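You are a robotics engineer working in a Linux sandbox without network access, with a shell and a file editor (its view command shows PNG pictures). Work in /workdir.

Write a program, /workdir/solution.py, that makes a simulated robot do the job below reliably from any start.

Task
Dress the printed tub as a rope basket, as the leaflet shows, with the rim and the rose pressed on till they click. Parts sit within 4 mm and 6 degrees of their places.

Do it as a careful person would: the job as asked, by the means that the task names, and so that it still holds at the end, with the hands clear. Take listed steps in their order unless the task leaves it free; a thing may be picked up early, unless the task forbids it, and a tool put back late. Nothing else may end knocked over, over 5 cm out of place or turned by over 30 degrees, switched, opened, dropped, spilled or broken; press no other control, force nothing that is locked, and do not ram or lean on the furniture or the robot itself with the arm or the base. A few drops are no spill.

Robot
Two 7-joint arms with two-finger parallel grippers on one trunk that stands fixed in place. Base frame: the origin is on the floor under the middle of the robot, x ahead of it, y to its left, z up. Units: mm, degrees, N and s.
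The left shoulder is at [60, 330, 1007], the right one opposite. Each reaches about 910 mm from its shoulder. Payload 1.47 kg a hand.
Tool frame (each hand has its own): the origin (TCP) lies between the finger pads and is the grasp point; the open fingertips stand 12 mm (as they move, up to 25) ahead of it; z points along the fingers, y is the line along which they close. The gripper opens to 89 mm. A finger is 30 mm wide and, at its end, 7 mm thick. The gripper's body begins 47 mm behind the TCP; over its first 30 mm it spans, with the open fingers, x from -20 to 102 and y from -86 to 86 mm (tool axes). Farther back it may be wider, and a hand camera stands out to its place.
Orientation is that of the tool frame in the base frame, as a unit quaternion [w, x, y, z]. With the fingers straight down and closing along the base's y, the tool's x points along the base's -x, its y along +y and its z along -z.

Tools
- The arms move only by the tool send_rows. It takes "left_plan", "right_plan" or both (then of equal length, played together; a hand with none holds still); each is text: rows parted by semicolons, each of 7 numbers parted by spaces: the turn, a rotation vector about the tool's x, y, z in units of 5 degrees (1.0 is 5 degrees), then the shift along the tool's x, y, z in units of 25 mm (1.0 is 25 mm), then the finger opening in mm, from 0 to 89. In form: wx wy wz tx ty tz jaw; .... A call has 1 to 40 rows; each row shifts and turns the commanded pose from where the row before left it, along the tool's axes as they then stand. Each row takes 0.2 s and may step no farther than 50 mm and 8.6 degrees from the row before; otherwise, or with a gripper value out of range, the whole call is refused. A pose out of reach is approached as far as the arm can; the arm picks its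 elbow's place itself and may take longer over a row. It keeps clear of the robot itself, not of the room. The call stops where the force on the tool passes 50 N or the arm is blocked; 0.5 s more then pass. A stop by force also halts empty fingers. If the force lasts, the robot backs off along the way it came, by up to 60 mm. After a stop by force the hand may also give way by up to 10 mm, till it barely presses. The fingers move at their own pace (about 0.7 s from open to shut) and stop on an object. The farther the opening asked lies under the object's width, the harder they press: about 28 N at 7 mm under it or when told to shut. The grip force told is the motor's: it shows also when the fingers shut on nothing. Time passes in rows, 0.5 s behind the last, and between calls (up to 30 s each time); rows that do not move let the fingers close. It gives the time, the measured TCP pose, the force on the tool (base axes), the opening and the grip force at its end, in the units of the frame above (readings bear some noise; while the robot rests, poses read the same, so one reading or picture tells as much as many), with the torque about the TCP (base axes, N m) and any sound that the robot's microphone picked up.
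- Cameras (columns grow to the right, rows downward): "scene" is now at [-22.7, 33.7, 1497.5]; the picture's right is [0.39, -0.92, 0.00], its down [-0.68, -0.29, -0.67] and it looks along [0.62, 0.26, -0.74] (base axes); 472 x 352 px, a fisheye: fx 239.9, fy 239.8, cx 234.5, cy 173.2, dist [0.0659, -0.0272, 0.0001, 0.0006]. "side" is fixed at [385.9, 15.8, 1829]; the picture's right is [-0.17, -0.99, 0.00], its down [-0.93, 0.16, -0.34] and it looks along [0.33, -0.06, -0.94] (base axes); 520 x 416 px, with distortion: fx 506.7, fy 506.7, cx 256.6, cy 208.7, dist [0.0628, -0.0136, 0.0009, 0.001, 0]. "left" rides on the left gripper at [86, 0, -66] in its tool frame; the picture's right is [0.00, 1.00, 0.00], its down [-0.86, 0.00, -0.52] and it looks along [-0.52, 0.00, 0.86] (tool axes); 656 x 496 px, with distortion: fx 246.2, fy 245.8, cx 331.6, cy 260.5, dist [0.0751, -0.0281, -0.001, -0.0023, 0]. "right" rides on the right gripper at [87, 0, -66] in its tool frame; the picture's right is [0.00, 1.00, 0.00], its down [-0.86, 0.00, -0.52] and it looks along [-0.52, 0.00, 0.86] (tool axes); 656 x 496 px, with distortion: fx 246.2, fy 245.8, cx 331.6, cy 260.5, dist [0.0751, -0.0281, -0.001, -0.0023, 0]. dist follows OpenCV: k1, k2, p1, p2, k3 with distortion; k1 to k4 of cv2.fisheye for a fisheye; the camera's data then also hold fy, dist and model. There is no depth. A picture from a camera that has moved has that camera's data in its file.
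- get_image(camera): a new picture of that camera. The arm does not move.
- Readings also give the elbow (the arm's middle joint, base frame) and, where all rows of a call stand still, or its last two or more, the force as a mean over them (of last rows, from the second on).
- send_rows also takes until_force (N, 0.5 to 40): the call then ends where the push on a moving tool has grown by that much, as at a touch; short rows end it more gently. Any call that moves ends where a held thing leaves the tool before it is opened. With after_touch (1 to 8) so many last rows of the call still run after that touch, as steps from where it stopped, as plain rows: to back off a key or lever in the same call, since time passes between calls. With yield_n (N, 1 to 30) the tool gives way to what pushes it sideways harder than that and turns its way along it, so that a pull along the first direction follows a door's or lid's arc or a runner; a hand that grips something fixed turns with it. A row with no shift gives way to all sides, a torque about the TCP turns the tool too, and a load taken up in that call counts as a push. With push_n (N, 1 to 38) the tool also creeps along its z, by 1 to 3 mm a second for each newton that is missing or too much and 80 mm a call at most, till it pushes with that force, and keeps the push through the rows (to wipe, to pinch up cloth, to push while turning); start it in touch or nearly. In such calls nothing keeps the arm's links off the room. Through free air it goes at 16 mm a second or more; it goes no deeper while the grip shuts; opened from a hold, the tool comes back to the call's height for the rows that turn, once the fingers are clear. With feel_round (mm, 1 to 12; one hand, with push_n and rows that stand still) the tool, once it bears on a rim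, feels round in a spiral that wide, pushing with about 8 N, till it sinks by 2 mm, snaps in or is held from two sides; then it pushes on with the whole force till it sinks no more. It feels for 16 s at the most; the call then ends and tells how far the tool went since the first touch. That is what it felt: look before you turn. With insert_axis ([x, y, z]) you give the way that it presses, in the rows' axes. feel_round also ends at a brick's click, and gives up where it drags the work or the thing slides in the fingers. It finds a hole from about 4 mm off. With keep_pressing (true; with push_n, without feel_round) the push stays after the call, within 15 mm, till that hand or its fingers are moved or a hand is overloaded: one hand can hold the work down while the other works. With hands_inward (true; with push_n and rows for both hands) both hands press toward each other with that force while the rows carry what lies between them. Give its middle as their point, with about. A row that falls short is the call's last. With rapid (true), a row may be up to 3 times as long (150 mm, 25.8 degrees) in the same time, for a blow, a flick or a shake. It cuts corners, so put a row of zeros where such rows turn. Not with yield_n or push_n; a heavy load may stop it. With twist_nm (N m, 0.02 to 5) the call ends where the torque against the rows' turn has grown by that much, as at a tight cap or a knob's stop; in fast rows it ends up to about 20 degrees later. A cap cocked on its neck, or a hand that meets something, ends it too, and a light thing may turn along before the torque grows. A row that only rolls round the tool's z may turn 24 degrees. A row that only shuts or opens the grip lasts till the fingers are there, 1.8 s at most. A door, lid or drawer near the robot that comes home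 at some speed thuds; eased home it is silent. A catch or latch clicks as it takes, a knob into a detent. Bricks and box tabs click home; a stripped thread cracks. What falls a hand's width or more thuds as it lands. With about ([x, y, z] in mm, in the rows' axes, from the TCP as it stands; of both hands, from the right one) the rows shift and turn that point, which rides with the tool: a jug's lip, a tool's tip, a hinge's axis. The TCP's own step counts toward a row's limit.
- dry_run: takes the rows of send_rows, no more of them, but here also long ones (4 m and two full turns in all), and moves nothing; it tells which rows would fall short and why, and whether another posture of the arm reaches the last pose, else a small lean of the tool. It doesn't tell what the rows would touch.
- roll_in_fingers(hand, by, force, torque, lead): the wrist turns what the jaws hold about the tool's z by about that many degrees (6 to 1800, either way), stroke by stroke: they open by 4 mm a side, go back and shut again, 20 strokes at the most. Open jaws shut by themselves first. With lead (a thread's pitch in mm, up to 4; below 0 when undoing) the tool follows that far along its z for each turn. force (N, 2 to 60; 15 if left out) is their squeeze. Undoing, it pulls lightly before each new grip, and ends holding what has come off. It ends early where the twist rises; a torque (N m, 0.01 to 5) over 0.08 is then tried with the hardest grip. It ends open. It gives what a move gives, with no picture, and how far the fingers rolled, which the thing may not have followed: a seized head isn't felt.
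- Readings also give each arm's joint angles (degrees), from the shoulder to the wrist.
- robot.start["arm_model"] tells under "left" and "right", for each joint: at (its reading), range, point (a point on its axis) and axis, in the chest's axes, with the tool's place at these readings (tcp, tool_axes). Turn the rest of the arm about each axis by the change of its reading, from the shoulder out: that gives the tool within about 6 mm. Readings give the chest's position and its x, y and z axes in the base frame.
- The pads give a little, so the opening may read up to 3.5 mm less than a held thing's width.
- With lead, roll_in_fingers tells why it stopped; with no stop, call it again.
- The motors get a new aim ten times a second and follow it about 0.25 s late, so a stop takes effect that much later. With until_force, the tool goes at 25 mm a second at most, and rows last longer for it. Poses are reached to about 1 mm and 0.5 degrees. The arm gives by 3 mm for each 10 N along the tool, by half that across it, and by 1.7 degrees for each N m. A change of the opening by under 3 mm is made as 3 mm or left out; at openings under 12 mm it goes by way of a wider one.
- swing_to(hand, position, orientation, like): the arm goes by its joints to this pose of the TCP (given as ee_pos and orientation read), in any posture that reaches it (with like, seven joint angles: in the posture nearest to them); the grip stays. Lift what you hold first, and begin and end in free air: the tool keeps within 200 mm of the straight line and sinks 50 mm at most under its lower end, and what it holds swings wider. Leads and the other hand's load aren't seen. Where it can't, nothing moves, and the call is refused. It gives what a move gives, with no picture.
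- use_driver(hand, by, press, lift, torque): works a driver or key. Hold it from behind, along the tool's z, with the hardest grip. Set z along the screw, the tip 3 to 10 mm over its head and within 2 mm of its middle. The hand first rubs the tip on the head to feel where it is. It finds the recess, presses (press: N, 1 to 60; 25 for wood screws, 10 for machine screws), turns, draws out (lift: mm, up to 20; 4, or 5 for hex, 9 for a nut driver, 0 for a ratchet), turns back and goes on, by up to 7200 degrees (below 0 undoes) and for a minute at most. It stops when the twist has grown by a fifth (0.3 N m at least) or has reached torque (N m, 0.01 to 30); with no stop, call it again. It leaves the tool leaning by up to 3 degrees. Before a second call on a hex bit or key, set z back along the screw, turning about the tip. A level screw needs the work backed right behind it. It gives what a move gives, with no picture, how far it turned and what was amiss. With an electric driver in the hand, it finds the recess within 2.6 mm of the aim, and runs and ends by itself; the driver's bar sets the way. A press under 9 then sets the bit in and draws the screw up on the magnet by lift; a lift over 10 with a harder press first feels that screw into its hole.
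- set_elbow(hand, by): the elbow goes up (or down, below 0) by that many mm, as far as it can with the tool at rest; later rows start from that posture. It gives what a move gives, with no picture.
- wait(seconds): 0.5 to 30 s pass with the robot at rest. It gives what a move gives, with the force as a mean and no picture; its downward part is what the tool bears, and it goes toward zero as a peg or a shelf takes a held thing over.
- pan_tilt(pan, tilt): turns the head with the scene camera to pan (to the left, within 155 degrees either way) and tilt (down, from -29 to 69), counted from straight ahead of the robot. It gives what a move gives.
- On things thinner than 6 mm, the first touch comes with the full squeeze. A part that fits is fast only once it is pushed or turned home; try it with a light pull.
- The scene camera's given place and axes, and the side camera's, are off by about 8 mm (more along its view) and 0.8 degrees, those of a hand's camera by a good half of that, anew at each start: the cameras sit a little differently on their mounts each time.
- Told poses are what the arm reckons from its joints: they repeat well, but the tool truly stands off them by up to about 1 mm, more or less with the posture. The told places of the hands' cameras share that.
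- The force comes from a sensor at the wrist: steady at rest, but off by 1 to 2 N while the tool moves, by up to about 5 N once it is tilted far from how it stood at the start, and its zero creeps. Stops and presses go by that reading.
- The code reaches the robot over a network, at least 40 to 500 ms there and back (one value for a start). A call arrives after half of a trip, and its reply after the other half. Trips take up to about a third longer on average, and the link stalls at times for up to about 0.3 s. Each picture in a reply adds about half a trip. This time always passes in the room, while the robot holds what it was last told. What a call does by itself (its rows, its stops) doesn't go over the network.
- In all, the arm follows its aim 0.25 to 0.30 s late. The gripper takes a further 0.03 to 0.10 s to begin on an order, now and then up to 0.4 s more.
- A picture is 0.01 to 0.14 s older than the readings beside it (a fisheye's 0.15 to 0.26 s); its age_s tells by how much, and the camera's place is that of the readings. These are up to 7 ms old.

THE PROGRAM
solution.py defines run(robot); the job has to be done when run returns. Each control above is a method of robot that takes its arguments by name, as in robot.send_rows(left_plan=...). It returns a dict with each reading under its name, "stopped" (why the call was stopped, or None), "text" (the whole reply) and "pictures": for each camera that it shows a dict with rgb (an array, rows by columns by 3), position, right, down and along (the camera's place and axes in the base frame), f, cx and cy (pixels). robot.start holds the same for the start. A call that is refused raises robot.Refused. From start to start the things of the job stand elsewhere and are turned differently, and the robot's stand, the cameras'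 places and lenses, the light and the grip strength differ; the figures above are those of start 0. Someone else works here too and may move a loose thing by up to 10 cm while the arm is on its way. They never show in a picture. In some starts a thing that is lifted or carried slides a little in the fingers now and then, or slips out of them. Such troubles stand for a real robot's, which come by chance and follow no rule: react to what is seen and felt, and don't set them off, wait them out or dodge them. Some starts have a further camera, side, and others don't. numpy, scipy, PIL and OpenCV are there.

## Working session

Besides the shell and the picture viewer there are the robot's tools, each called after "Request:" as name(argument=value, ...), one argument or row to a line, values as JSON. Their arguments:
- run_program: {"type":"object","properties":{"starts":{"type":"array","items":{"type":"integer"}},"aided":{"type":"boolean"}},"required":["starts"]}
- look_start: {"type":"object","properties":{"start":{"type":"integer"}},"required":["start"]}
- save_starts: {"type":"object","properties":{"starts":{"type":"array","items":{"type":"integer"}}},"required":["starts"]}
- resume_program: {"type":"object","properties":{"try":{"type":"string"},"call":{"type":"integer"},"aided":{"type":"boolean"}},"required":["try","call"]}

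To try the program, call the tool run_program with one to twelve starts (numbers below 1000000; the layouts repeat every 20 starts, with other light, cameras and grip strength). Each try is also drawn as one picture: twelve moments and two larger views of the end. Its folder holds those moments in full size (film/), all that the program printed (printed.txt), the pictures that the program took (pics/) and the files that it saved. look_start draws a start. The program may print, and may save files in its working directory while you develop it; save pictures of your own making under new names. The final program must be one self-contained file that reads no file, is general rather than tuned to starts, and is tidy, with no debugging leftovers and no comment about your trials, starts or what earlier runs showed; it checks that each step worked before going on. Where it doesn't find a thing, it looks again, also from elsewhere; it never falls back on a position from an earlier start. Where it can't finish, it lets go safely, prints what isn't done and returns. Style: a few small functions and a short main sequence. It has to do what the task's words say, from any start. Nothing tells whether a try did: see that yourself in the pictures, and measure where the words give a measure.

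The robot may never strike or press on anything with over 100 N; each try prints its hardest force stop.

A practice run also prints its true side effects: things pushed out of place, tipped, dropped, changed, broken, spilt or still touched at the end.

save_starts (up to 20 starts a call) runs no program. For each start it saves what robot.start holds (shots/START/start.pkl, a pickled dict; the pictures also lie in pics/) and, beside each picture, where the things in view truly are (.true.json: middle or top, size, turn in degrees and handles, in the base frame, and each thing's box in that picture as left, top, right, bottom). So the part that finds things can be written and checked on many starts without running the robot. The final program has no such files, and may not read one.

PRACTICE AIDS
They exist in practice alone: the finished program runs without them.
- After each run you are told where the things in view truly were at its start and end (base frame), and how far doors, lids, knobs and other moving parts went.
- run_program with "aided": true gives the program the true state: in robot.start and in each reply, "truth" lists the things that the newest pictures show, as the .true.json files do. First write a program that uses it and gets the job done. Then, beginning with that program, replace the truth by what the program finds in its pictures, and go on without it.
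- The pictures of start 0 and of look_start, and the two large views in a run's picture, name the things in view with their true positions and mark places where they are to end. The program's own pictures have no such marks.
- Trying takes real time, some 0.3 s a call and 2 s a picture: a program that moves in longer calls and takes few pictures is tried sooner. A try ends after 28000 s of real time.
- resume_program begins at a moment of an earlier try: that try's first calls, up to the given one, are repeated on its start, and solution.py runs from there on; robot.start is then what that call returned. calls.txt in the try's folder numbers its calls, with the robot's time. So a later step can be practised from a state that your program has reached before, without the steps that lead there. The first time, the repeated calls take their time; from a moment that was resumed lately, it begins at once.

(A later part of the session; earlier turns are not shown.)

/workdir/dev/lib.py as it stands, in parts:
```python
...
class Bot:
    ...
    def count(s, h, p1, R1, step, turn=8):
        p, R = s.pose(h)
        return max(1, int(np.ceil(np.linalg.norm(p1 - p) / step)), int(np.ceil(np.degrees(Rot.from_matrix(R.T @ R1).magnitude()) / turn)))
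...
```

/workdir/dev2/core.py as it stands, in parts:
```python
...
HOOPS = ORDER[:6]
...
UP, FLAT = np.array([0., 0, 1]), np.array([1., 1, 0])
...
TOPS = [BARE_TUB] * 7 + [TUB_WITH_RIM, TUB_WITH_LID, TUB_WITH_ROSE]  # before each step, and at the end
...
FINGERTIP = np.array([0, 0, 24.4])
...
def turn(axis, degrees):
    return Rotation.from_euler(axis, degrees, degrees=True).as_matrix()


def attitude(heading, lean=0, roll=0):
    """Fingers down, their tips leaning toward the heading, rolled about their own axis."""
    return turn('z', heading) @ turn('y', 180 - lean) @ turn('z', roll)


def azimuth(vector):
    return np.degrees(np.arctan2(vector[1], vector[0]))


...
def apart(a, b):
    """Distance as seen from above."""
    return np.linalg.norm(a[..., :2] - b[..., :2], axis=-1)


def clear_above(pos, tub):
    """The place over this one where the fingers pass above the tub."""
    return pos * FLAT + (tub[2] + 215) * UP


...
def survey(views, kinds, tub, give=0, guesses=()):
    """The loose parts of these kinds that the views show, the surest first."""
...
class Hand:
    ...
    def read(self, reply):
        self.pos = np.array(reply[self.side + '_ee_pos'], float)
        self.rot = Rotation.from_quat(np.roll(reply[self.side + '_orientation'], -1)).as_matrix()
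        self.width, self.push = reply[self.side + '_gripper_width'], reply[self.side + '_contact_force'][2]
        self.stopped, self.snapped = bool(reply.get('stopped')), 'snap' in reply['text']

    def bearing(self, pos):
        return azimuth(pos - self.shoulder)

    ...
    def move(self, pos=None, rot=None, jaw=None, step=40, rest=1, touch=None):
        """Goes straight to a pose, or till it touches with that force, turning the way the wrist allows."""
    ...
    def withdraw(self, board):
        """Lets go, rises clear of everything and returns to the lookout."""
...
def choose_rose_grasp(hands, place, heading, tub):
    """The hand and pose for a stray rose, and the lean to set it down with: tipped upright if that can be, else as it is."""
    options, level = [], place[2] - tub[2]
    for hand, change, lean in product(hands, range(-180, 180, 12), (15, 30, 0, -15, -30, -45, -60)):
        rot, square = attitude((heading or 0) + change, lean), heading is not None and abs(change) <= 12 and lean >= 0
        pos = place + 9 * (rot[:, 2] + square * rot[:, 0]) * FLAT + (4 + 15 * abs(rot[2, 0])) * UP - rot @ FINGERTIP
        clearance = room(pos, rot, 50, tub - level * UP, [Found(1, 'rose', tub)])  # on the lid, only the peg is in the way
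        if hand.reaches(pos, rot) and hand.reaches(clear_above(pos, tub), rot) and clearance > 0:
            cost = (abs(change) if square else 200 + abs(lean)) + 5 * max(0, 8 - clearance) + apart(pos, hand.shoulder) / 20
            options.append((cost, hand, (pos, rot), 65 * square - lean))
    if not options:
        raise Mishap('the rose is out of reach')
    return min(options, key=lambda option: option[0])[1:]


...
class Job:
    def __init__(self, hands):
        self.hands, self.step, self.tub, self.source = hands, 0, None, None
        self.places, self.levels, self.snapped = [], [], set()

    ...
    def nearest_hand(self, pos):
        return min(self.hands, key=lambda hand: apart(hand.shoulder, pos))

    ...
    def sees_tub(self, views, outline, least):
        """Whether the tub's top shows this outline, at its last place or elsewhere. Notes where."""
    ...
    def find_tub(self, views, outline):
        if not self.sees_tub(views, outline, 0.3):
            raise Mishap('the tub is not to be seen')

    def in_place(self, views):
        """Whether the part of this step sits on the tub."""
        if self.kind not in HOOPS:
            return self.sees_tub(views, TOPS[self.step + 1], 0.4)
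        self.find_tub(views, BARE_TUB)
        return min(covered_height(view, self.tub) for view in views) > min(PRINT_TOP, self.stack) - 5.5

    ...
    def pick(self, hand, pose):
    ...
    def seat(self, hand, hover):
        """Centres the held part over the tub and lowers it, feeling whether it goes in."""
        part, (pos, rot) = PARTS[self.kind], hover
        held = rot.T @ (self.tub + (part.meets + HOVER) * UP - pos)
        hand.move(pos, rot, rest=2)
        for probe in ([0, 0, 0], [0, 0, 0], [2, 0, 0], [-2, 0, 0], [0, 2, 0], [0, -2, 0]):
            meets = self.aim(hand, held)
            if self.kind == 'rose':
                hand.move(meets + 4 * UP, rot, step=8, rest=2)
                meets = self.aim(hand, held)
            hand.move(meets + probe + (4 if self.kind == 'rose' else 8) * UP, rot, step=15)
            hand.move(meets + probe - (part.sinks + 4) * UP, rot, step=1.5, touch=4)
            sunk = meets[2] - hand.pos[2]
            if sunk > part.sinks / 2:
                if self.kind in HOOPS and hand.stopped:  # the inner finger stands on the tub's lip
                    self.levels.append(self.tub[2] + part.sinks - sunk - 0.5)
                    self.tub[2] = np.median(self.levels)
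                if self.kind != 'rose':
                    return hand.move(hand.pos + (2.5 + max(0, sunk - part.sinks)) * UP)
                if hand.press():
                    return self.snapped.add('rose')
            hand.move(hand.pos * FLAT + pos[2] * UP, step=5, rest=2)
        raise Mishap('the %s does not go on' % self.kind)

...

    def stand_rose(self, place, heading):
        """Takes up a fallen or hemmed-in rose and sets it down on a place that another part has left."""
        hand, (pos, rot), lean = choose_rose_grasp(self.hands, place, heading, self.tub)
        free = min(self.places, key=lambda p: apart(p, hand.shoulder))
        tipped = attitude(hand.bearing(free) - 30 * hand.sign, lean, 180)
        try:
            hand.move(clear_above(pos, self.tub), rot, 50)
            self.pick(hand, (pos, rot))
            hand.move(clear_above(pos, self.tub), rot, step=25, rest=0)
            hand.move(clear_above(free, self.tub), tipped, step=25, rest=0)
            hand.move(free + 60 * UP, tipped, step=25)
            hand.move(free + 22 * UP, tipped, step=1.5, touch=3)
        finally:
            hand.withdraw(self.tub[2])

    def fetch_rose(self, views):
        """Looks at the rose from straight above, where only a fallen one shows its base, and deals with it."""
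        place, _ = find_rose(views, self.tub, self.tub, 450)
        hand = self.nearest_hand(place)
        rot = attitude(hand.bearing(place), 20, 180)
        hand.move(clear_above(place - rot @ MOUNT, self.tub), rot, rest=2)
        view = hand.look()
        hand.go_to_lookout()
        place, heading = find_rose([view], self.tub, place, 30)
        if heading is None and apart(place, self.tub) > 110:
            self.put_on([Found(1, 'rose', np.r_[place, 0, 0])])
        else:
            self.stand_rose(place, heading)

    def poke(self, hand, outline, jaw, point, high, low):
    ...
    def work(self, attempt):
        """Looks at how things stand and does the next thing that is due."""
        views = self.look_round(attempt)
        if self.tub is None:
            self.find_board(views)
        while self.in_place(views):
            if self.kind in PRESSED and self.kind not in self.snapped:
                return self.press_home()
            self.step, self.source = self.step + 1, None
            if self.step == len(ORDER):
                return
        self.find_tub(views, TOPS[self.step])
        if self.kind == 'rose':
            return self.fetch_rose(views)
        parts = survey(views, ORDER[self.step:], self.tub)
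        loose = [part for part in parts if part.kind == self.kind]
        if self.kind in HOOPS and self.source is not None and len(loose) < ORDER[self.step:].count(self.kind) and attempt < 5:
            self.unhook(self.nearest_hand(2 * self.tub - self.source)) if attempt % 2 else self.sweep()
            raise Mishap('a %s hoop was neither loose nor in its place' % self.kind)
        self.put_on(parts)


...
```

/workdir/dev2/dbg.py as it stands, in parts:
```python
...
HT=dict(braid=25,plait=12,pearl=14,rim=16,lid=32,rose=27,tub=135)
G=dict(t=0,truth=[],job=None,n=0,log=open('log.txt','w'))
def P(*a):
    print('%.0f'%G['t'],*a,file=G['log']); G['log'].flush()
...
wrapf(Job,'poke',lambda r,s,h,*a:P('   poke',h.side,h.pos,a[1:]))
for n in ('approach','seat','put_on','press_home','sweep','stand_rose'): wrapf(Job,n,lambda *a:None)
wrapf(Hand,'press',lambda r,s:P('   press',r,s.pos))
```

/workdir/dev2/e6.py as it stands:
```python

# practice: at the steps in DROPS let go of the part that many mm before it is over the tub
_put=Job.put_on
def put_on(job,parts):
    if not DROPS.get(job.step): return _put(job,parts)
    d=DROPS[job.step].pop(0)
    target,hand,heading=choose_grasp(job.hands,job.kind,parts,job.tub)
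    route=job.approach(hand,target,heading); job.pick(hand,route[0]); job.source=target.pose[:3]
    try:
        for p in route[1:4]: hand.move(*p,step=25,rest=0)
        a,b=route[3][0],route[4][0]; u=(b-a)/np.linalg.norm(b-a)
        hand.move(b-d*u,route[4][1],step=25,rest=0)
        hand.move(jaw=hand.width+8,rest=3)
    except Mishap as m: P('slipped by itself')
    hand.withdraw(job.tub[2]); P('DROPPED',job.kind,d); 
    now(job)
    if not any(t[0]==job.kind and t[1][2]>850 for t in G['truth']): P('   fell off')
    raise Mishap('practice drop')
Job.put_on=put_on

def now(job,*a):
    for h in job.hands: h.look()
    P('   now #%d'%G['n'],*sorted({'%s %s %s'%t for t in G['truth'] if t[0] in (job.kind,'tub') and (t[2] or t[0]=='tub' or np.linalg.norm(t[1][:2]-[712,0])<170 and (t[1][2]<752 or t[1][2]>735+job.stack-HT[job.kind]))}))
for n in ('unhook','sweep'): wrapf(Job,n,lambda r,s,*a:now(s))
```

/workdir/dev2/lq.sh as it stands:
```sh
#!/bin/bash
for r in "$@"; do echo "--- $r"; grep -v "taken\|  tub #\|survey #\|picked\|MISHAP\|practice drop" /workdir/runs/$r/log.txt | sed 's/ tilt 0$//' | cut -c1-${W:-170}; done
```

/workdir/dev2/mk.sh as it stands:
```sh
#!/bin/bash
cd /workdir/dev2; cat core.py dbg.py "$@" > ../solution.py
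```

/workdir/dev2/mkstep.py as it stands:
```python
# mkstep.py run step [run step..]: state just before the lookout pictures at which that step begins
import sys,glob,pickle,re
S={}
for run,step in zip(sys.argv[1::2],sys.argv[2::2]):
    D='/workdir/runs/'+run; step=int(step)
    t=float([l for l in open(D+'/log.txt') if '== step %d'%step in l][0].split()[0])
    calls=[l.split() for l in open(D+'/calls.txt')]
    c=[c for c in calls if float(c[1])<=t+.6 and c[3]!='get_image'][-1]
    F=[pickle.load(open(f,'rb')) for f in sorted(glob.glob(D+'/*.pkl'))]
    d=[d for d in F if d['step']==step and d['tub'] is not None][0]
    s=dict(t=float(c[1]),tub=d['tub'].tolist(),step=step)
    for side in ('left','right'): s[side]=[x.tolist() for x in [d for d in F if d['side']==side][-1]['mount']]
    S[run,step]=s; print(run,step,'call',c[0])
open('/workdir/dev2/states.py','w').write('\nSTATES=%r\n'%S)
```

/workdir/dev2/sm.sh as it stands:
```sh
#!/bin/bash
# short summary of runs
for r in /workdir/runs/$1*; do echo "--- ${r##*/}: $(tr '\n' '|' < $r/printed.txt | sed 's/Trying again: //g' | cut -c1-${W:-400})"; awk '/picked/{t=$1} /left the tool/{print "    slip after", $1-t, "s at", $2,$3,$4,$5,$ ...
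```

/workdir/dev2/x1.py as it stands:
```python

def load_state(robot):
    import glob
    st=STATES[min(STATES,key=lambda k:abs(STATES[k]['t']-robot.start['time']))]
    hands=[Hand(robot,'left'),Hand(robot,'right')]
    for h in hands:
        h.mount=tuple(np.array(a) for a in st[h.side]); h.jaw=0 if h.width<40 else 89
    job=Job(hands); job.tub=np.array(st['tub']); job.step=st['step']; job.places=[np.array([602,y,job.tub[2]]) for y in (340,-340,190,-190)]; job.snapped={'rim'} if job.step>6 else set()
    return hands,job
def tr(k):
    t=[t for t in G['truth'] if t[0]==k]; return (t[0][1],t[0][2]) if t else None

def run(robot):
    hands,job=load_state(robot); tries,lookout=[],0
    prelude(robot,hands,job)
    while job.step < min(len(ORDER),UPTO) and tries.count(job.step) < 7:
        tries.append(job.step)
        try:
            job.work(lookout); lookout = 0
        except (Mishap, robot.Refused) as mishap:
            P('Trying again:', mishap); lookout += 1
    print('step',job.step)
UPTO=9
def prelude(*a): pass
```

```bash
cd /workdir/dev2; python mkstep.py 033_start40 1 033_start40 3 033_start40 5 033_start40 6 033_start40 7 033_start40 8; cat > e4.py <<'EOF'
DROPS={7:[20,45,70,10]}
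UPTO=8
EOF
./mk.sh states.py x1.py e6.py e4.py
```

```text
033_start40 1 call 30
033_start40 3 call 70
033_start40 5 call 110
033_start40 6 call 130
033_start40 7 call 165
033_start40 8 call 185
```

Request:
resume_program(
  try="033_start40",
  call=165,
  aided=true,
)

```text
start 40: the program ran to its end; ended at 570 s after 82 calls; force stops 0; side effects: none; picture: runs/046_start40/film.png
truly, at the start (base frame, mm): printed tub middle [712.0, 0.0, 816.0], turned -90.0 degrees; braid hoop middle [602.0, 190.0, 761.0], turned -90.0 degrees; braid hoop middle [752.0, -190.0, 761.0], turned -90.0 degrees; plait hoop middle [602.0, 340.0, 755.0], turned -90.0 degrees; pearl hoop middle [752.0, -340.0, 756.0], turned -90.0 degrees; plait hoop middle [602.0, -340.0, 755.0], turned -90.0 degrees; braid hoop middle [752.0, 190.0, 761.0], turned -90.0 degrees; coiled tub lid middle [602.0, -190.0, 765.0], turned -90.0 degrees; satin rim middle [752.0, 340.0, 757.0], turned -90.0 degrees; rose knob middle [587.0, -20.0, 762.0], turned -90.0 degrees
truly, at the end (base frame, mm): printed tub middle [716.0, 3.0, 816.0], turned -90.0 degrees; braid hoop middle [715.0, 4.0, 857.0], turned -91.0 degrees; braid hoop middle [715.0, 4.0, 769.0], turned -90.0 degrees; plait hoop middle [715.0, 4.0, 839.0], turned -90.0 degrees; pearl hoop middle [716.0, 5.0, 826.0], turned -90.0 degrees; plait hoop middle [715.0, 4.0, 813.0], turned -90.0 degrees; braid hoop middle [715.0, 4.0, 794.0], turned -90.0 degrees; coiled tub lid middle [711.0, -4.0, 901.0], turned -92.0 degrees; satin rim middle [716.0, 3.0, 879.0], turned -89.0 degrees; rose knob middle [587.0, -20.0, 762.0], turned -90.0 degrees; grey work board middle [677.0, 0.0, 744.0], turned -90.0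 degrees; leaflet middle [992.0, -237.0, 873.0], turned -88.0 degrees
step 8
```

```bash
cd /workdir/dev2; ./lq.sh 046_start40
```

```text
--- 046_start40
403 == step 7 lid in place False [29.3 52.9  0. ] 0.07
403    grasp [ 602.7 -188.9] right 0
442 DROPPED lid 20
442    now #5 lid [708. -10. 886.] 8 tub [714.   0. 749.] 0
447 == step 7 lid in place False [11.  64.1  0. ] 0.15
447 Trying again: the tub is not to be seen
456 == step 7 lid in place True [0. 0. 0.] 0.50
456 == step 8 rose in place False [-0.2 -0.1  0. ] 0.27
456    rose #9 [591.3 -20.1 748.7] None err [ 4.3 -0.1 -0.3]
466    rose #10 [587.2 -18.7 748.7] None err [ 0.2  1.3 -0.3]
466    grasp [587.2 -18.7] right 0
491    held rose [2.4 0.1 0.  0.  0. ] 0.75 err [ 1.7  0.4 -1.3]
494    held rose [2.8 0.5 0.  0.  0. ] 0.60 err [ 1.6  0.7 -0.8]
499      right [702.7  -5.1 944.5] F 0.7 w 31.2 ['stopped in row 5 (right hand): the force on the tool changed by as much as '] 
501    held rose [2.2 0.2 0.  0.  0. ] 0.74 err [ 1.2 -0.  -1.4]
504    held rose [2.7 0.4 0.  0.  0. ] 0.57 err [ 2.1  0.4 -0.9]
509      right [703.7  -4.5 944. ] F -0.3 w 31.2 ['stopped in row 4 (right hand): the force on the tool changed by as much as '] 
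511    held rose [2.3 0.4 0.  0.  0. ] 0.75 err [ 1.2  0.8 -1.2] tilt 1
513    held rose [ 2.7  0.1 -0.   0.   0. ] 0.57 err [ 1.9  0.3 -1. ] tilt 1
517      right [706.4  -2.7 945.7] F -0.2 w 31.2 ['stopped in row 4 (right hand): the force on the tool changed by as much as '] 
519    held rose [ 2.4 -0.   0.   0.   0. ] 0.75 err [ 1.3  0.4 -1.1] tilt 1
522    held rose [2.7 0.3 0.  0.  0. ] 0.57 err [ 1.7  0.5 -1.2] tilt 1
527      right [703.2  -3.2 944.7] F -0.3 w 31.2 ['stopped in row 4 (right hand): the force on the tool changed by as much as '] 
529    held rose [2.4 0.3 0.  0.  0. ] 0.76 err [ 1.9  0.5 -1.1] tilt 1
532    held rose [ 3.   0.5 -0.   0.   0. ] 0.54 err [ 1.9  0.5 -1.2] tilt 1
536      right [704.4  -0.2 945.2] F 0.6 w 31.2 ['stopped in row 4 (right hand): the force on the tool changed by as much as '] 
538    held rose [2.3 0.3 0.  0.  0. ] 0.75 err [ 1.4  0.4 -0.7]
541    held rose [2.6 0.3 0.  0.  0. ] 0.55 err [ 1.5  0.4 -1. ]
546      right [704.9  -2.7 940.7] F 0.5 w 31.2 ['stopped in row 7 (right hand): the force on the tool changed by as much as '] 
559      right [580.2 -19.8 777.4] F -0.1 w 31.2 ['stopped in row 17 (right hand): the force on the tool changed by as much as'] 
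570 Trying again: the rose does not go on
```

```bash
cd /workdir/dev2; python - <<'EOF'
s=open('core.py').read()
def rep(a,b):
    global s
    assert s.count(a)==1,(a,s.count(a)); s=s.replace(a,b)
a=s.index("    def stand_rose("); b=s.index("    def fetch_rose(")
s=s[:a]+'''    def set_aside(self, hand, pose, opening, lean):
        """Takes up a stray part and sets it down, with this lean of the hand, on a place that another has left."""
        free, (pos, rot) = min(self.places, key=lambda p: apart(p, hand.shoulder)), pose
        tipped = attitude(hand.bearing(free) - 30 * hand.sign, lean, 180)
        try:
            hand.move(clear_above(pos, self.tub), rot, opening)
            self.pick(hand, pose)
            hand.move(clear_above(pos, self.tub), rot, step=25, rest=0)
            hand.move(clear_above(free, self.tub), tipped, step=25, rest=0)
            hand.move(free + 60 * UP, tipped, step=25)
            hand.move(free + 22 * UP, tipped, step=1.5, touch=3)
        finally:
            hand.withdraw(self.tub[2])

    def take_off_lid(self):
        """Takes a lid that has fallen on the tub by its peg, with the jaws wide along the way it came."""
        hand, heading = self.nearest_hand(self.source), azimuth(self.source - self.tub)
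        rot = attitude(heading - 90 * hand.sign, 20, 180)
        self.set_aside(hand, (self.tub + turn('z', heading) @ [12, 0, 156] - rot @ FINGERTIP, rot), 89, 20)

'''+s[b:]
rep("            self.stand_rose(place, heading)\n","            self.set_aside(*choose_rose_grasp(self.hands, place, heading, self.tub))\n")
rep("options.append((cost, hand, (pos, rot), 65 * square - lean))","options.append((cost, hand, (pos, rot), 50, 65 * square - lean))")
rep('"""The hand and pose for a stray rose, and the lean to set it down with: tipped upright if that can be, else as it is."""','"""Hand, pose and opening for a stray rose, and the lean to set it down with: upright if that can be, else as it is."""')
rep("self.places, self.levels, self.snapped = [], [], set()","self.places, self.levels, self.felt_home = [], [], set()")
s=s.replace("self.snapped.add(","self.felt_home.add(").replace("not in self.snapped","not in self.felt_home")
rep("""                if self.kind != 'rose':
                    return hand.move(""","""                if self.kind == 'lid':
                    self.felt_home.add('lid')
                if self.kind != 'rose':
                    return hand.move(""")
rep("""        if self.kind not in HOOPS:
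            return self.sees_tub(views, TOPS[self.step + 1], 0.4)
""","""        if self.kind not in HOOPS:
            return (self.kind != 'lid' or 'lid' in self.felt_home) and self.sees_tub(views, TOPS[self.step + 1], 0.4)
""")
rep("""        self.find_tub(views, TOPS[self.step])
        if self.kind == 'rose':
            return self.fetch_rose(views)
""","""        if self.kind == 'lid' and self.source is not None and not survey(views, ['lid'], self.tub):
            return self.take_off_lid()
        self.find_tub(views, TOPS[self.step])
        if self.kind == 'rose':
            return self.fetch_rose(views)
""")
open('core.py','w').write(s)
s=open('dbg.py').read(); rep("'stand_rose'","'set_aside'"); open('dbg.py','w').write(s)
s=open('x1.py').read(); rep("job.snapped={'rim'}","job.felt_home={'rim','lid'} if job.step>7 else {'rim'}"); rep("< 7:","< 12:"); open('x1.py','w').write(s)
s=open('e6.py').read(); rep("('unhook','sweep')","('unhook','sweep','take_off_lid')"); rep("<170 and (t[1][2]<752","<400 and (t[1][2]<752"); rep("    if not any(t[0]==job.kind and t[1][2]>850 for t in G['truth']): P('   fell off')\n",""); open('e6.py','w').write(s)
EOF
cat > e4.py <<'EOF'
DROPS={7:[20,8,38,65]}
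UPTO=8
EOF
./mk.sh states.py x1.py e6.py e4.py
```

```text
(no output)
```

Request:
resume_program(
  try="033_start40",
  call=165,
  aided=true,
)

```text
start 40: the program crashed; ended at 405 s after 2 calls; force stops 0; side effects: none; picture: runs/047_start40/film.png
truly, at the start (base frame, mm): printed tub middle [712.0, 0.0, 816.0], turned -90.0 degrees; braid hoop middle [602.0, 190.0, 761.0], turned -90.0 degrees; braid hoop middle [752.0, -190.0, 761.0], turned -90.0 degrees; plait hoop middle [602.0, 340.0, 755.0], turned -90.0 degrees; pearl hoop middle [752.0, -340.0, 756.0], turned -90.0 degrees; plait hoop middle [602.0, -340.0, 755.0], turned -90.0 degrees; braid hoop middle [752.0, 190.0, 761.0], turned -90.0 degrees; coiled tub lid middle [602.0, -190.0, 765.0], turned -90.0 degrees; satin rim middle [752.0, 340.0, 757.0], turned -90.0 degrees; rose knob middle [587.0, -20.0, 762.0], turned -90.0 degrees
truly, at the end (base frame, mm): printed tub middle [714.0, 0.0, 816.0], turned -90.0 degrees; braid hoop middle [713.0, 1.0, 857.0], turned -91.0 degrees; braid hoop middle [713.0, 1.0, 769.0], turned -90.0 degrees; plait hoop middle [713.0, 1.0, 839.0], turned -89.0 degrees; pearl hoop middle [714.0, 1.0, 826.0], turned -90.0 degrees; plait hoop middle [713.0, 1.0, 813.0], turned -90.0 degrees; braid hoop middle [713.0, 1.0, 794.0], turned -90.0 degrees; coiled tub lid middle [602.0, -190.0, 765.0], turned -90.0 degrees; satin rim middle [714.0, 0.0, 879.0], turned -89.0 degrees; rose knob middle [587.0, -20.0, 762.0], turned -90.0 degrees; grey work board middle [677.0, 0.0, 744.0], turned -90.0 degrees; leaflet middle [992.0, -237.0, 873.0], turned -88.0 degrees
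Traceback (most recent call last):
  File "solution.py", line 751, in run
    job.work(lookout); lookout = 0
    ~~~~~~~~^^^^^^^^^
  File "solution.py", line 632, in work
    while self.in_place(views):
          ~~~~~~~~~~~~~^^^^^^^
  File "solution.py", line 702, in g
    after(r,*a,**k); return r
    ~~~~~^^^^^^^^^^
  File "solution.py", line 724, in <lambda>
    wrapf(Job,'in_place',lambda r,s,*a:P('== step',s.step,s.kind,'in place',r,(G['cov'],s.stack) if s.kind in HOOPS else '%s %.2f'%(G['last'][0][:3]-s.tub,G['last'][1])))
                                                                                                                                    ~^^^^^^^^
KeyError: 'last'
```

```bash
cd /workdir/dev2; ./lq.sh 047_start40
```

```text
--- 047_start40
```

```bash
cd /workdir/dev2; sed -i "s/G=dict(t=0,/G=dict(last=(np.zeros(5),0),t=0,/" dbg.py; ./mk.sh states.py x1.py e6.py e4.py
```

```text
(no output)
```

Request:
resume_program(
  try="033_start40",
  call=165,
  aided=true,
)

```text
start 40: the program ran to its end; ended at 768 s after 174 calls; force stops 0; side effects: none; picture: runs/048_start40/film.png
truly, at the start (base frame, mm): printed tub middle [712.0, 0.0, 816.0], turned -90.0 degrees; braid hoop middle [602.0, 190.0, 761.0], turned -90.0 degrees; braid hoop middle [752.0, -190.0, 761.0], turned -90.0 degrees; plait hoop middle [602.0, 340.0, 755.0], turned -90.0 degrees; pearl hoop middle [752.0, -340.0, 756.0], turned -90.0 degrees; plait hoop middle [602.0, -340.0, 755.0], turned -90.0 degrees; braid hoop middle [752.0, 190.0, 761.0], turned -90.0 degrees; coiled tub lid middle [602.0, -190.0, 765.0], turned -90.0 degrees; satin rim middle [752.0, 340.0, 757.0], turned -90.0 degrees; rose knob middle [587.0, -20.0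, 762.0], turned -90.0 degrees
truly, at the end (base frame, mm): printed tub middle [717.0, 6.0, 816.0], turned -90.0 degrees; braid hoop middle [717.0, 7.0, 857.0], turned -92.0 degrees; braid hoop middle [716.0, 6.0, 769.0], turned -90.0 degrees; plait hoop middle [717.0, 8.0, 839.0], turned -91.0 degrees; pearl hoop middle [717.0, 6.0, 826.0], turned -90.0 degrees; plait hoop middle [716.0, 6.0, 813.0], turned -90.0 degrees; braid hoop middle [716.0, 6.0, 794.0], turned -90.0 degrees; coiled tub lid middle [671.0, -77.0, 801.0], turned 80.0 degrees; satin rim middle [717.0, 6.0, 879.0], turned -89.0 degrees; rose knob middle [587.0, -20.0, 762.0], turned -90.0 degrees; grey work board middle [677.0, 0.0, 744.0], turned -90.0 degrees; napkin middle [876.0, 562.0, 758.0], its own corners [[880.0, 675.0, 741.0], [917.0, 583.0, 741.0], [835.0, 468.0, 741.0], [790.0, 622.0, 741.0]], 33% lying open; leaflet middle [992.0, -237.0, 873.0], turned -88.0 degrees
step 7
```

```bash
cd /workdir/dev2; ./lq.sh 048_start40
```

```text
--- 048_start40
403 == step 7 lid in place False [-715.5   -7.6 -748.7] 0.00
403    grasp [ 602.7 -188.9] right 0
440 DROPPED lid 20
440    now #5 lid [707.  -16.  886.5] 11 tub [714.   0. 749.] 0
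445 == step 7 lid in place False [-62.8 -31.   -0.5] 0.27
468      right [ 602.4 -339.7  791.2] F -0.2 w 17.5 ['stopped in row 14 (right hand): the force on the tool changed by as much as'] 
475    now #9 lid [ 610. -336.  749.] 0 tub [715.   1. 749.] 0
475 == step 7 lid in place False [-30.3  69.2   2.1] -0.38
475    grasp [ 610.6 -332.9] right -20
515 DROPPED lid 8
515    now #14 lid [716.   -6.  885.5] 5 tub [715.   1. 749.] 0
519 == step 7 lid in place False [-209.5 -347.5   -4.3] 0.07
541      right [ 602.2 -339.2  796.4] F -0.3 w 17.5 ['stopped in row 10 (right hand): the force on the tool changed by as much as'] 
548    now #18 lid [ 610. -337.  749.] 0 tub [712.  -3. 749.] 0
548 == step 7 lid in place False [36.9 85.3 12.9] -0.03
548    grasp [ 610.3 -333.9] right -20
586 DROPPED lid 38
586    now #23 lid [702. -39. 887.] 0 tub [712.  -3. 749.] 0
590 == step 7 lid in place False [-205.3 -401.9  -13.9] 0.09
613      right [ 602.4 -340.   791.3] F 0.1 w 17.5 ['stopped in row 14 (right hand): the force on the tool changed by as much as'] 
620    now #27 lid [ 610. -336.  749.] 0 tub [717.   6. 749.] 0
620 == step 7 lid in place False [ 53.5 188.5   3.2] -0.04
620    grasp [ 611.  -332.8] right -20
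659 DROPPED lid 65
659    now #32 lid [671.  -77.  784.5] 56 tub [717.   6. 749.] 0
663 == step 7 lid in place False [-186.2 -454.5    0.9] 0.09
681 Trying again: the fingers are empty
686 == step 7 lid in place False [-29.8  65.2   8.2] -0.14
703 Trying again: the fingers are empty
707 == step 7 lid in place False [ 2.3 -0.4  7.4] -0.01
725 Trying again: the fingers are empty
729 == step 7 lid in place False [  4.7 138.9   3.9] 0.15
747 Trying again: the fingers are empty
751 == step 7 lid in place False [32.8 79.5  6.7] -0.11
768 Trying again: the fingers are empty
```

```bash
cd /workdir/dev2; cp core.py core_v4.py; ./mk.sh
```

```text
(no output)
```

Request:
run_program(
  starts=[50,51,52,53,54,55,56,57,58,59],
  aided=true,
)

```text
start 50: the program ran to its end; ended at 510 s after 249 calls; force stops 0; side effects: none; picture: runs/049_start50/film.png
truly, at the start (base frame, mm): printed tub middle [712.0, 0.0, 816.0], turned -90.0 degrees; braid hoop middle [602.0, 190.0, 761.0], turned -90.0 degrees; braid hoop middle [752.0, -190.0, 761.0], turned -90.0 degrees; plait hoop middle [602.0, 340.0, 755.0], turned -90.0 degrees; pearl hoop middle [752.0, -340.0, 756.0], turned -90.0 degrees; plait hoop middle [602.0, -340.0, 755.0], turned -90.0 degrees; braid hoop middle [752.0, 190.0, 761.0], turned -90.0 degrees; coiled tub lid middle [602.0, -190.0, 765.0], turned -90.0 degrees; satin rim middle [752.0, 340.0, 757.0], turned -90.0 degrees; rose knob middle [587.0, -20.0, 762.0], turned -90.0 degrees
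truly, at the end (base frame, mm): printed tub middle [715.0, 6.0, 816.0], turned -90.0 degrees; braid hoop middle [715.0, 6.0, 794.0], turned -91.0 degrees; braid hoop middle [713.0, 6.0, 857.0], turned -89.0 degrees; plait hoop middle [715.0, 7.0, 813.0], turned -91.0 degrees; pearl hoop middle [713.0, 6.0, 826.0], turned -91.0 degrees; plait hoop middle [714.0, 5.0, 839.0], turned -91.0 degrees; braid hoop middle [714.0, 5.0, 769.0], turned -90.0 degrees; coiled tub lid middle [714.0, 5.0, 896.0], turned -90.0 degrees; satin rim middle [715.0, 6.0, 879.0], turned -89.0 degrees; rose knob middle [714.0, 5.0, 919.0], turned -90.0 degrees; leaflet middle [960.0, -240.0, 873.0], turned -90.0 degrees; grey work board middle [677.0, 0.0, 744.0], turned -90.0 degrees
Trying again: a pearl hoop was neither loose nor in its place
Trying again: a plait hoop was neither loose nor in its place
The basket is dressed.

start 51: the program ran to its end; ended at 487 s after 242 calls; force stops 0; side effects: none; picture: runs/049_start51/film.png
truly, at the start (base frame, mm): printed tub middle [712.0, 0.0, 816.0], turned -90.0 degrees; braid hoop middle [602.0, 190.0, 761.0], turned -90.0 degrees; braid hoop middle [752.0, -190.0, 761.0], turned -90.0 degrees; plait hoop middle [602.0, 340.0, 755.0], turned -90.0 degrees; pearl hoop middle [752.0, -340.0, 756.0], turned -90.0 degrees; plait hoop middle [602.0, -340.0, 755.0], turned -90.0 degrees; braid hoop middle [752.0, 190.0, 761.0], turned -90.0 degrees; coiled tub lid middle [602.0, -190.0, 765.0], turned -90.0 degrees; satin rim middle [752.0, 340.0, 757.0], turned -90.0 degrees; rose knob middle [587.0, -20.0, 762.0], turned -90.0 degrees; grey work board middle [677.0, 0.0, 744.0], turned -90.0 degrees
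truly, at the end (base frame, mm): printed tub middle [715.0, 0.0, 816.0], turned -91.0 degrees; braid hoop middle [713.0, 0.0, 857.0], turned -90.0 degrees; braid hoop middle [714.0, 1.0, 769.0], turned -89.0 degrees; plait hoop middle [714.0, 0.0, 839.0], turned -90.0 degrees; pearl hoop middle [713.0, 0.0, 826.0], turned -88.0 degrees; plait hoop middle [713.0, 1.0, 813.0], turned -89.0 degrees; braid hoop middle [715.0, 1.0, 794.0], turned -91.0 degrees; coiled tub lid middle [715.0, 0.0, 896.0], turned -90.0 degrees; satin rim middle [715.0, 0.0, 879.0], turned -93.0 degrees; rose knob middle [715.0, 0.0, 919.0], turned -90.0 degrees; leaflet middle [960.0, -240.0, 873.0], turned -90.0 degrees; grey work board middle [677.0, 0.0, 744.0], turned -90.0 degrees
Trying again: the pearl is not where it was
Trying again: a pearl hoop was neither loose nor in its place
The basket is dressed.

start 52: the program ran to its end; ended at 407 s after 216 calls; force stops 0; side effects: none; picture: runs/049_start52/film.png
truly, at the start (base frame, mm): printed tub middle [712.0, 0.0, 816.0], turned -90.0 degrees; braid hoop middle [602.0, 190.0, 761.0], turned -90.0 degrees; braid hoop middle [752.0, -190.0, 761.0], turned -90.0 degrees; plait hoop middle [602.0, 340.0, 755.0], turned -90.0 degrees; pearl hoop middle [752.0, -340.0, 756.0], turned -90.0 degrees; plait hoop middle [602.0, -340.0, 755.0], turned -90.0 degrees; braid hoop middle [752.0, 190.0, 761.0], turned -90.0 degrees; coiled tub lid middle [602.0, -190.0, 765.0], turned -90.0 degrees; satin rim middle [752.0, 340.0, 757.0], turned -90.0 degrees; rose knob middle [587.0, -20.0, 762.0], turned -90.0 degrees
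truly, at the end (base frame, mm): printed tub middle [712.0, 1.0, 816.0], turned -90.0 degrees; braid hoop middle [711.0, 0.0, 857.0], turned -92.0 degrees; braid hoop middle [714.0, 2.0, 794.0], turned -86.0 degrees; plait hoop middle [711.0, 0.0, 813.0], turned -91.0 degrees; pearl hoop middle [712.0, 0.0, 826.0], turned -91.0 degrees; plait hoop middle [712.0, 0.0, 839.0], turned -91.0 degrees; braid hoop middle [712.0, 0.0, 769.0], turned -92.0 degrees; coiled tub lid middle [712.0, 1.0, 896.0], turned -90.0 degrees; satin rim middle [712.0, 1.0, 879.0], turned -90.0 degrees; rose knob middle [712.0, 1.0, 919.0], turned -90.0 degrees; leaflet middle [960.0, -240.0, 873.0], turned -90.0 degrees; grey work board middle [677.0, 0.0, 744.0], turned -90.0 degrees
The basket is dressed.

start 53: the program ran to its end; ended at 523 s after 226 calls; force stops 0; side effects: none; picture: runs/049_start53/film.png
truly, at the start (base frame, mm): printed tub middle [712.0, 0.0, 816.0], turned -90.0 degrees; braid hoop middle [602.0, 190.0, 761.0], turned -90.0 degrees; braid hoop middle [752.0, -190.0, 761.0], turned -90.0 degrees; plait hoop middle [602.0, 340.0, 755.0], turned -90.0 degrees; pearl hoop middle [752.0, -340.0, 756.0], turned -90.0 degrees; plait hoop middle [602.0, -340.0, 755.0], turned -90.0 degrees; braid hoop middle [752.0, 190.0, 761.0], turned -90.0 degrees; coiled tub lid middle [602.0, -190.0, 765.0], turned -90.0 degrees; satin rim middle [752.0, 340.0, 757.0], turned -90.0 degrees; rose knob middle [587.0, -20.0, 762.0], turned -90.0 degrees
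truly, at the end (base frame, mm): printed tub middle [713.0, -3.0, 816.0], turned -90.0 degrees; braid hoop middle [714.0, -3.0, 794.0], turned -90.0 degrees; braid hoop middle [714.0, -3.0, 769.0], turned -89.0 degrees; plait hoop middle [714.0, -3.0, 813.0], turned -90.0 degrees; pearl hoop middle [715.0, -3.0, 826.0], turned -89.0 degrees; plait hoop middle [711.0, -3.0, 839.0], turned -89.0 degrees; braid hoop middle [712.0, -1.0, 857.0], turned -92.0 degrees; coiled tub lid middle [713.0, -3.0, 896.0], turned -90.0 degrees; satin rim middle [713.0, -3.0, 879.0], turned -91.0 degrees; rose knob middle [713.0, -3.0, 919.0], turned -90.0 degrees; leaflet middle [960.0, -240.0, 873.0], turned -90.0 degrees; grey work board middle [677.0, 0.0, 744.0], turned -90.0 degrees
Trying again: the braid is not where it was
The basket is dressed.

start 54: the program ran to its end; ended at 416 s after 216 calls; force stops 0; side effects: none; picture: runs/049_start54/film.png
truly, at the start (base frame, mm): printed tub middle [712.0, 0.0, 816.0], turned -90.0 degrees; braid hoop middle [602.0, 190.0, 761.0], turned -90.0 degrees; braid hoop middle [752.0, -190.0, 761.0], turned -90.0 degrees; plait hoop middle [602.0, 340.0, 755.0], turned -90.0 degrees; pearl hoop middle [752.0, -340.0, 756.0], turned -90.0 degrees; plait hoop middle [602.0, -340.0, 755.0], turned -90.0 degrees; braid hoop middle [752.0, 190.0, 761.0], turned -90.0 degrees; coiled tub lid middle [602.0, -190.0, 765.0], turned -90.0 degrees; satin rim middle [752.0, 340.0, 757.0], turned -90.0 degrees; rose knob middle [587.0, -20.0, 762.0], turned -90.0 degrees
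truly, at the end (base frame, mm): printed tub middle [714.0, -1.0, 816.0], turned -90.0 degrees; braid hoop middle [715.0, -1.0, 794.0], turned -91.0 degrees; braid hoop middle [714.0, 0.0, 769.0], turned -90.0 degrees; plait hoop middle [713.0, 0.0, 839.0], turned -90.0 degrees; pearl hoop middle [713.0, -1.0, 826.0], turned -89.0 degrees; plait hoop middle [715.0, -1.0, 813.0], turned -91.0 degrees; braid hoop middle [713.0, -1.0, 857.0], turned -91.0 degrees; coiled tub lid middle [712.0, -1.0, 896.0], turned -90.0 degrees; satin rim middle [714.0, -1.0, 879.0], turned -91.0 degrees; rose knob middle [712.0, -1.0, 919.0], turned -91.0 degrees; leaflet middle [960.0, -240.0, 873.0], turned -90.0 degrees; grey work board middle [677.0, 0.0, 744.0], turned -90.0 degrees
The basket is dressed.

start 55: the program ran to its end; ended at 622 s after 290 calls; force stops 0; side effects: none; picture: runs/049_start55/film.png
truly, at the start (base frame, mm): printed tub middle [712.0, 0.0, 816.0], turned -90.0 degrees; braid hoop middle [602.0, 190.0, 761.0], turned -90.0 degrees; braid hoop middle [752.0, -190.0, 761.0], turned -90.0 degrees; plait hoop middle [602.0, 340.0, 755.0], turned -90.0 degrees; pearl hoop middle [752.0, -340.0, 756.0], turned -90.0 degrees; plait hoop middle [602.0, -340.0, 755.0], turned -90.0 degrees; braid hoop middle [752.0, 190.0, 761.0], turned -90.0 degrees; coiled tub lid middle [602.0, -190.0, 765.0], turned -90.0 degrees; satin rim middle [752.0, 340.0, 757.0], turned -90.0 degrees; rose knob middle [587.0, -20.0, 762.0], turned -90.0 degrees; grey work board middle [677.0, 0.0, 744.0], turned -90.0 degrees
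truly, at the end (base frame, mm): printed tub middle [707.0, -3.0, 816.0], turned -90.0 degrees; braid hoop middle [707.0, -2.0, 794.0], turned -92.0 degrees; braid hoop middle [707.0, -3.0, 769.0], turned -92.0 degrees; plait hoop middle [707.0, -4.0, 839.0], turned -90.0 degrees; pearl hoop middle [707.0, -1.0, 826.0], turned -88.0 degrees; plait hoop middle [707.0, -1.0, 813.0], turned -90.0 degrees; braid hoop middle [706.0, -3.0, 857.0], turned -91.0 degrees; coiled tub lid middle [707.0, -3.0, 896.0], turned -90.0 degrees; satin rim middle [707.0, -3.0, 879.0], turned -89.0 degrees; rose knob middle [707.0, -3.0, 919.0], turned 138.0 degrees; grey work board middle [677.0, 0.0, 744.0], turned -90.0 degrees; leaflet middle [960.0, -240.0, 873.0], turned -90.0 degrees; napkin middle [876.0, 562.0, 758.0], its own corners [[880.0, 675.0, 741.0], [917.0, 583.0, 741.0], [835.0, 468.0, 741.0], [790.0, 622.0, 741.0]], 33% lying open
Trying again: the fingers are empty
Trying again: the fingers are empty
The basket is dressed.

start 56: the program ran to its end; ended at 410 s after 217 calls; force stops 0; side effects: none; picture: runs/049_start56/film.png
truly, at the start (base frame, mm): printed tub middle [712.0, 0.0, 816.0], turned -90.0 degrees; braid hoop middle [602.0, 190.0, 761.0], turned -90.0 degrees; braid hoop middle [752.0, -190.0, 761.0], turned -90.0 degrees; plait hoop middle [602.0, 340.0, 755.0], turned -90.0 degrees; pearl hoop middle [752.0, -340.0, 756.0], turned -90.0 degrees; plait hoop middle [602.0, -340.0, 755.0], turned -90.0 degrees; braid hoop middle [752.0, 190.0, 761.0], turned -90.0 degrees; coiled tub lid middle [602.0, -190.0, 765.0], turned -90.0 degrees; satin rim middle [752.0, 340.0, 757.0], turned -90.0 degrees; rose knob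 middle [587.0, -20.0, 762.0], turned -90.0 degrees; grey work board middle [677.0, 0.0, 744.0], turned -90.0 degrees
truly, at the end (base frame, mm): printed tub middle [713.0, 0.0, 816.0], turned -90.0 degrees; braid hoop middle [713.0, 0.0, 794.0], turned -89.0 degrees; braid hoop middle [713.0, 0.0, 769.0], turned -89.0 degrees; plait hoop middle [712.0, 1.0, 839.0], turned -89.0 degrees; pearl hoop middle [711.0, 0.0, 826.0], turned -90.0 degrees; plait hoop middle [713.0, 0.0, 813.0], turned -89.0 degrees; braid hoop middle [712.0, 1.0, 857.0], turned -91.0 degrees; coiled tub lid middle [712.0, -1.0, 896.0], turned -90.0 degrees; satin rim middle [713.0, 0.0, 879.0], turned -91.0 degrees; rose knob middle [712.0, -1.0, 919.0], turned -89.0 degrees; leaflet middle [960.0, -240.0, 873.0], turned -90.0 degrees; grey work board middle [677.0, 0.0, 744.0], turned -90.0 degrees
The basket is dressed.

start 57: the program ran to its end; ended at 517 s after 249 calls; force stops 0; side effects: none; picture: runs/049_start57/film.png
truly, at the start (base frame, mm): printed tub middle [712.0, 0.0, 816.0], turned -90.0 degrees; braid hoop middle [602.0, 190.0, 761.0], turned -90.0 degrees; braid hoop middle [752.0, -190.0, 761.0], turned -90.0 degrees; plait hoop middle [602.0, 340.0, 755.0], turned -90.0 degrees; pearl hoop middle [752.0, -340.0, 756.0], turned -90.0 degrees; plait hoop middle [602.0, -340.0, 755.0], turned -90.0 degrees; braid hoop middle [752.0, 190.0, 761.0], turned -90.0 degrees; coiled tub lid middle [602.0, -190.0, 765.0], turned -90.0 degrees; satin rim middle [752.0, 340.0, 757.0], turned -90.0 degrees; rose knob middle [587.0, -20.0, 762.0], turned -90.0 degrees
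truly, at the end (base frame, mm): printed tub middle [711.0, 1.0, 816.0], turned -90.0 degrees; braid hoop middle [712.0, 2.0, 857.0], turned -90.0 degrees; braid hoop middle [711.0, -1.0, 769.0], turned -89.0 degrees; plait hoop middle [712.0, 1.0, 813.0], turned -91.0 degrees; pearl hoop middle [711.0, 2.0, 826.0], turned -89.0 degrees; plait hoop middle [710.0, -1.0, 839.0], turned -89.0 degrees; braid hoop middle [712.0, 0.0, 794.0], turned -91.0 degrees; coiled tub lid middle [710.0, 1.0, 896.0], turned -90.0 degrees; satin rim middle [711.0, 1.0, 879.0], turned -92.0 degrees; rose knob middle [710.0, 1.0, 919.0], turned -90.0 degrees; leaflet middle [960.0, -240.0, 873.0], turned -90.0 degrees; grey work board middle [677.0, 0.0, 744.0], turned -90.0 degrees
Trying again: the left hand fell short
Trying again: the braid is not where it was
The basket is dressed.

start 58: the program ran to its end; ended at 603 s after 278 calls; force stops 0; side effects: none; picture: runs/049_start58/film.png
truly, at the start (base frame, mm): printed tub middle [712.0, 0.0, 816.0], turned -90.0 degrees; braid hoop middle [602.0, 190.0, 761.0], turned -90.0 degrees; braid hoop middle [752.0, -190.0, 761.0], turned -90.0 degrees; plait hoop middle [602.0, 340.0, 755.0], turned -90.0 degrees; pearl hoop middle [752.0, -340.0, 756.0], turned -90.0 degrees; plait hoop middle [602.0, -340.0, 755.0], turned -90.0 degrees; braid hoop middle [752.0, 190.0, 761.0], turned -90.0 degrees; coiled tub lid middle [602.0, -190.0, 765.0], turned -90.0 degrees; satin rim middle [752.0, 340.0, 757.0], turned -90.0 degrees; rose knob middle [587.0, -20.0, 762.0], turned -90.0 degrees
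truly, at the end (base frame, mm): printed tub middle [712.0, 2.0, 816.0], turned -90.0 degrees; braid hoop middle [712.0, 3.0, 794.0], turned -90.0 degrees; braid hoop middle [712.0, 3.0, 769.0], turned -85.0 degrees; plait hoop middle [711.0, 1.0, 839.0], turned -92.0 degrees; pearl hoop middle [712.0, 1.0, 826.0], turned -87.0 degrees; plait hoop middle [711.0, 3.0, 813.0], turned -92.0 degrees; braid hoop middle [711.0, 2.0, 857.0], turned -87.0 degrees; coiled tub lid middle [712.0, 2.0, 896.0], turned -90.0 degrees; satin rim middle [712.0, 2.0, 879.0], turned -93.0 degrees; rose knob middle [712.0, 2.0, 919.0], turned -90.0 degrees; leaflet middle [960.0, -240.0, 873.0], turned -90.0 degrees; grey work board middle [677.0, 0.0, 744.0], turned -90.0 degrees
Trying again: the braid is not where it was
Trying again: the fingers are empty
Trying again: the fingers are empty
Trying again: the left hand fell short
The basket is dressed.

start 59: the program ran to its end; ended at 506 s after 232 calls; force stops 0; side effects: none; picture: runs/049_start59/film.png
truly, at the start (base frame, mm): printed tub middle [712.0, 0.0, 816.0], turned -90.0 degrees; braid hoop middle [602.0, 190.0, 761.0], turned -90.0 degrees; braid hoop middle [752.0, -190.0, 761.0], turned -90.0 degrees; plait hoop middle [602.0, 340.0, 755.0], turned -90.0 degrees; pearl hoop middle [752.0, -340.0, 756.0], turned -90.0 degrees; plait hoop middle [602.0, -340.0, 755.0], turned -90.0 degrees; braid hoop middle [752.0, 190.0, 761.0], turned -90.0 degrees; coiled tub lid middle [602.0, -190.0, 765.0], turned -90.0 degrees; satin rim middle [752.0, 340.0, 757.0], turned -90.0 degrees; rose knob middle [587.0, -20.0, 762.0], turned -90.0 degrees; grey work board middle [677.0, 0.0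, 744.0], turned -90.0 degrees
truly, at the end (base frame, mm): printed tub middle [715.0, -2.0, 816.0], turned -90.0 degrees; braid hoop middle [716.0, -2.0, 769.0], turned -88.0 degrees; braid hoop middle [714.0, -1.0, 857.0], turned -90.0 degrees; plait hoop middle [713.0, -2.0, 813.0], turned -91.0 degrees; pearl hoop middle [715.0, -3.0, 826.0], turned -88.0 degrees; plait hoop middle [713.0, -3.0, 839.0], turned -90.0 degrees; braid hoop middle [715.0, -3.0, 794.0], turned -91.0 degrees; coiled tub lid middle [716.0, -2.0, 896.0], turned -90.0 degrees; satin rim middle [715.0, -2.0, 879.0], turned -90.0 degrees; rose knob middle [716.0, -2.0, 919.0], turned -90.0 degrees; leaflet middle [960.0, -240.0, 873.0], turned -90.0 degrees; grey work board middle [677.0, 0.0, 744.0], turned -90.0 degrees
Trying again: a plait hoop was neither loose nor in its place
The basket is dressed.
```

```bash
cd /workdir/dev2; ./sm.sh 049
```

```text
--- 049_start50: a pearl hoop was neither loose nor in its place|a plait hoop was neither loose nor in its place|The basket is dressed.|
--- 049_start51: the pearl is not where it was|a pearl hoop was neither loose nor in its place|The basket is dressed.|
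--- 049_start52: The basket is dressed.|
--- 049_start53: the braid is not where it was|The basket is dressed.|
--- 049_start54: The basket is dressed.|
--- 049_start55: the fingers are empty|the fingers are empty|The basket is dressed.|
    slip after 6 s at left [682.3 175. 937.5] F rim
    slip after 12 s at right [578.3 -21.1 887.8] F rose
--- 049_start56: The basket is dressed.|
--- 049_start57: the left hand fell short|the braid is not where it was|The basket is dressed.|
--- 049_start58: the braid is not where it was|the fingers are empty|the fingers are empty|the left hand fell short|The basket is dressed.|
    slip after 1 s at left [703.1 212.5 832.6] F braid
    slip after 2 s at left [705.8 361.1 824. ] rim
--- 049_start59: a plait hoop was neither loose nor in its place|The basket is dressed.|
```

```bash
cd /workdir/dev2; for s in 57 58; do grep -B6 -A3 "fell short" ../runs/049_start$s/log.txt | cut -c1-260 | head -24; echo; done; grep -B5 -A1 "approach MISHAP" ../runs/049_start51/log.txt | cut -c1-220
```

```text
63    survey #10 rim [752. 341.] 1.67 | plait [ 604. -340.] 0.57 | plait [604. 341.] 0.57 | rose [590. -23.] 0.57 | pearl [ 753. -340.] 0.50 | braid [752.  191.2 749.9   0.2   0.3] 0.45 | braid [603.  191.9 750.3   0.7   0.3] 0.44 | lid [ 603. -179.] 0.41
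63    grasp [752.  191.2] left -26
76    survey #11 braid [751.3 189.7 748.2   0.3   0.1] 0.47 err [-0.7 -0.3 -0.8] tilt 0 | plait [603. 340.] 0.39 | lid [761. 293.] 0.22
87    picked 8.7 [ 0.1  0.4 -0.1]
94    tub #12 [ 640.8 -179.7  749.6] 0.44 err [ -71.2 -179.7    0.6] tilt 0
98      left [ 611.  -102.9  936. ] F -0.2 w 8.7 ['left hand out of reach, approached as far as the arm can: row 11 (row 11: the arm is stretched; short by 15.0 mm and 0.0 degrees)'] [37.5, 66.7, 3.7, 18.2, -3.2, 95.0, 102.3]
98    seat MISHAP the left hand fell short
116    put_on MISHAP the left hand fell short
119    tub #14 [713.3   6.4 749.6] 0.64 err [1.3 6.4 0.6] tilt 0
119 == step 1 braid in place False ([38, 37], 58)
119    tub #14 [713.3   6.4 749.6] 0.64 err [1.3 6.4 0.6] tilt 0

384    survey #39 rim [748.8 338.8 749.4  -0.7   0.6] 1.65 | rose [588. -17.] 0.56 | lid [ 604. -188.] 0.47
384    grasp [748.8 338.8] left -26
395    survey #40 rim [746.7 337.3 746.8  -0.3   0. ] 1.64 err [-0.3 -1.7 -2.2] tilt 0 | rose [716. 358.] 0.38
403    picked 13.3 [-0.9  0.5  0.2]
412    tub #41 [712.2 -69.4 748.5] 0.41 err [  1.2 -70.4  -0.5] tilt 0
414      left [665.7 -30.  924.1] F 0.0 w 13.3 ['left hand out of reach, approached as far as the arm can: row 5 (row 5: the arm is stretched; short by 4.0 mm and 0.0 degrees)'] [31.8, 66.6, -6.4, 20.5, 5.9, 92.8, 93.4]
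414    seat MISHAP the left hand fell short
434    put_on MISHAP the left hand fell short
438 == step 6 rim in place False [-20.7 192.2   0. ] 0.09
438    tub #43 [708.6   1.9 748.5] 0.55 err [-2.4  0.9 -0.5] tilt 0
438    survey #43 rim [746.6 335.2 749.3   0.6   0.6] 1.64 | rose [588. -18.] 0.67 | lid [ 601. -188.] 0.48

146 == step 3 pearl in place False ([72, 73], 84)
146    tub #18 [711.7   2.7 748.7] 0.55 err [-0.3  2.7 -0.3] tilt 0
146    survey #18 rim [752. 340.] 1.67 | plait [603. 339.] 0.57 | rose [589. -18.] 0.55 | pearl [ 751.6 -340.7  750.5    1.7    0.5] 0.48 | braid [603. 190.] 0.42 | lid [ 603. -185.] 0.38
146    grasp [ 751.6 -340.7] right 27
158    survey #19 lid [ 601. -188.] 0.35
158    approach MISHAP the pearl is not where it was
168    put_on MISHAP the pearl is not where it was
```

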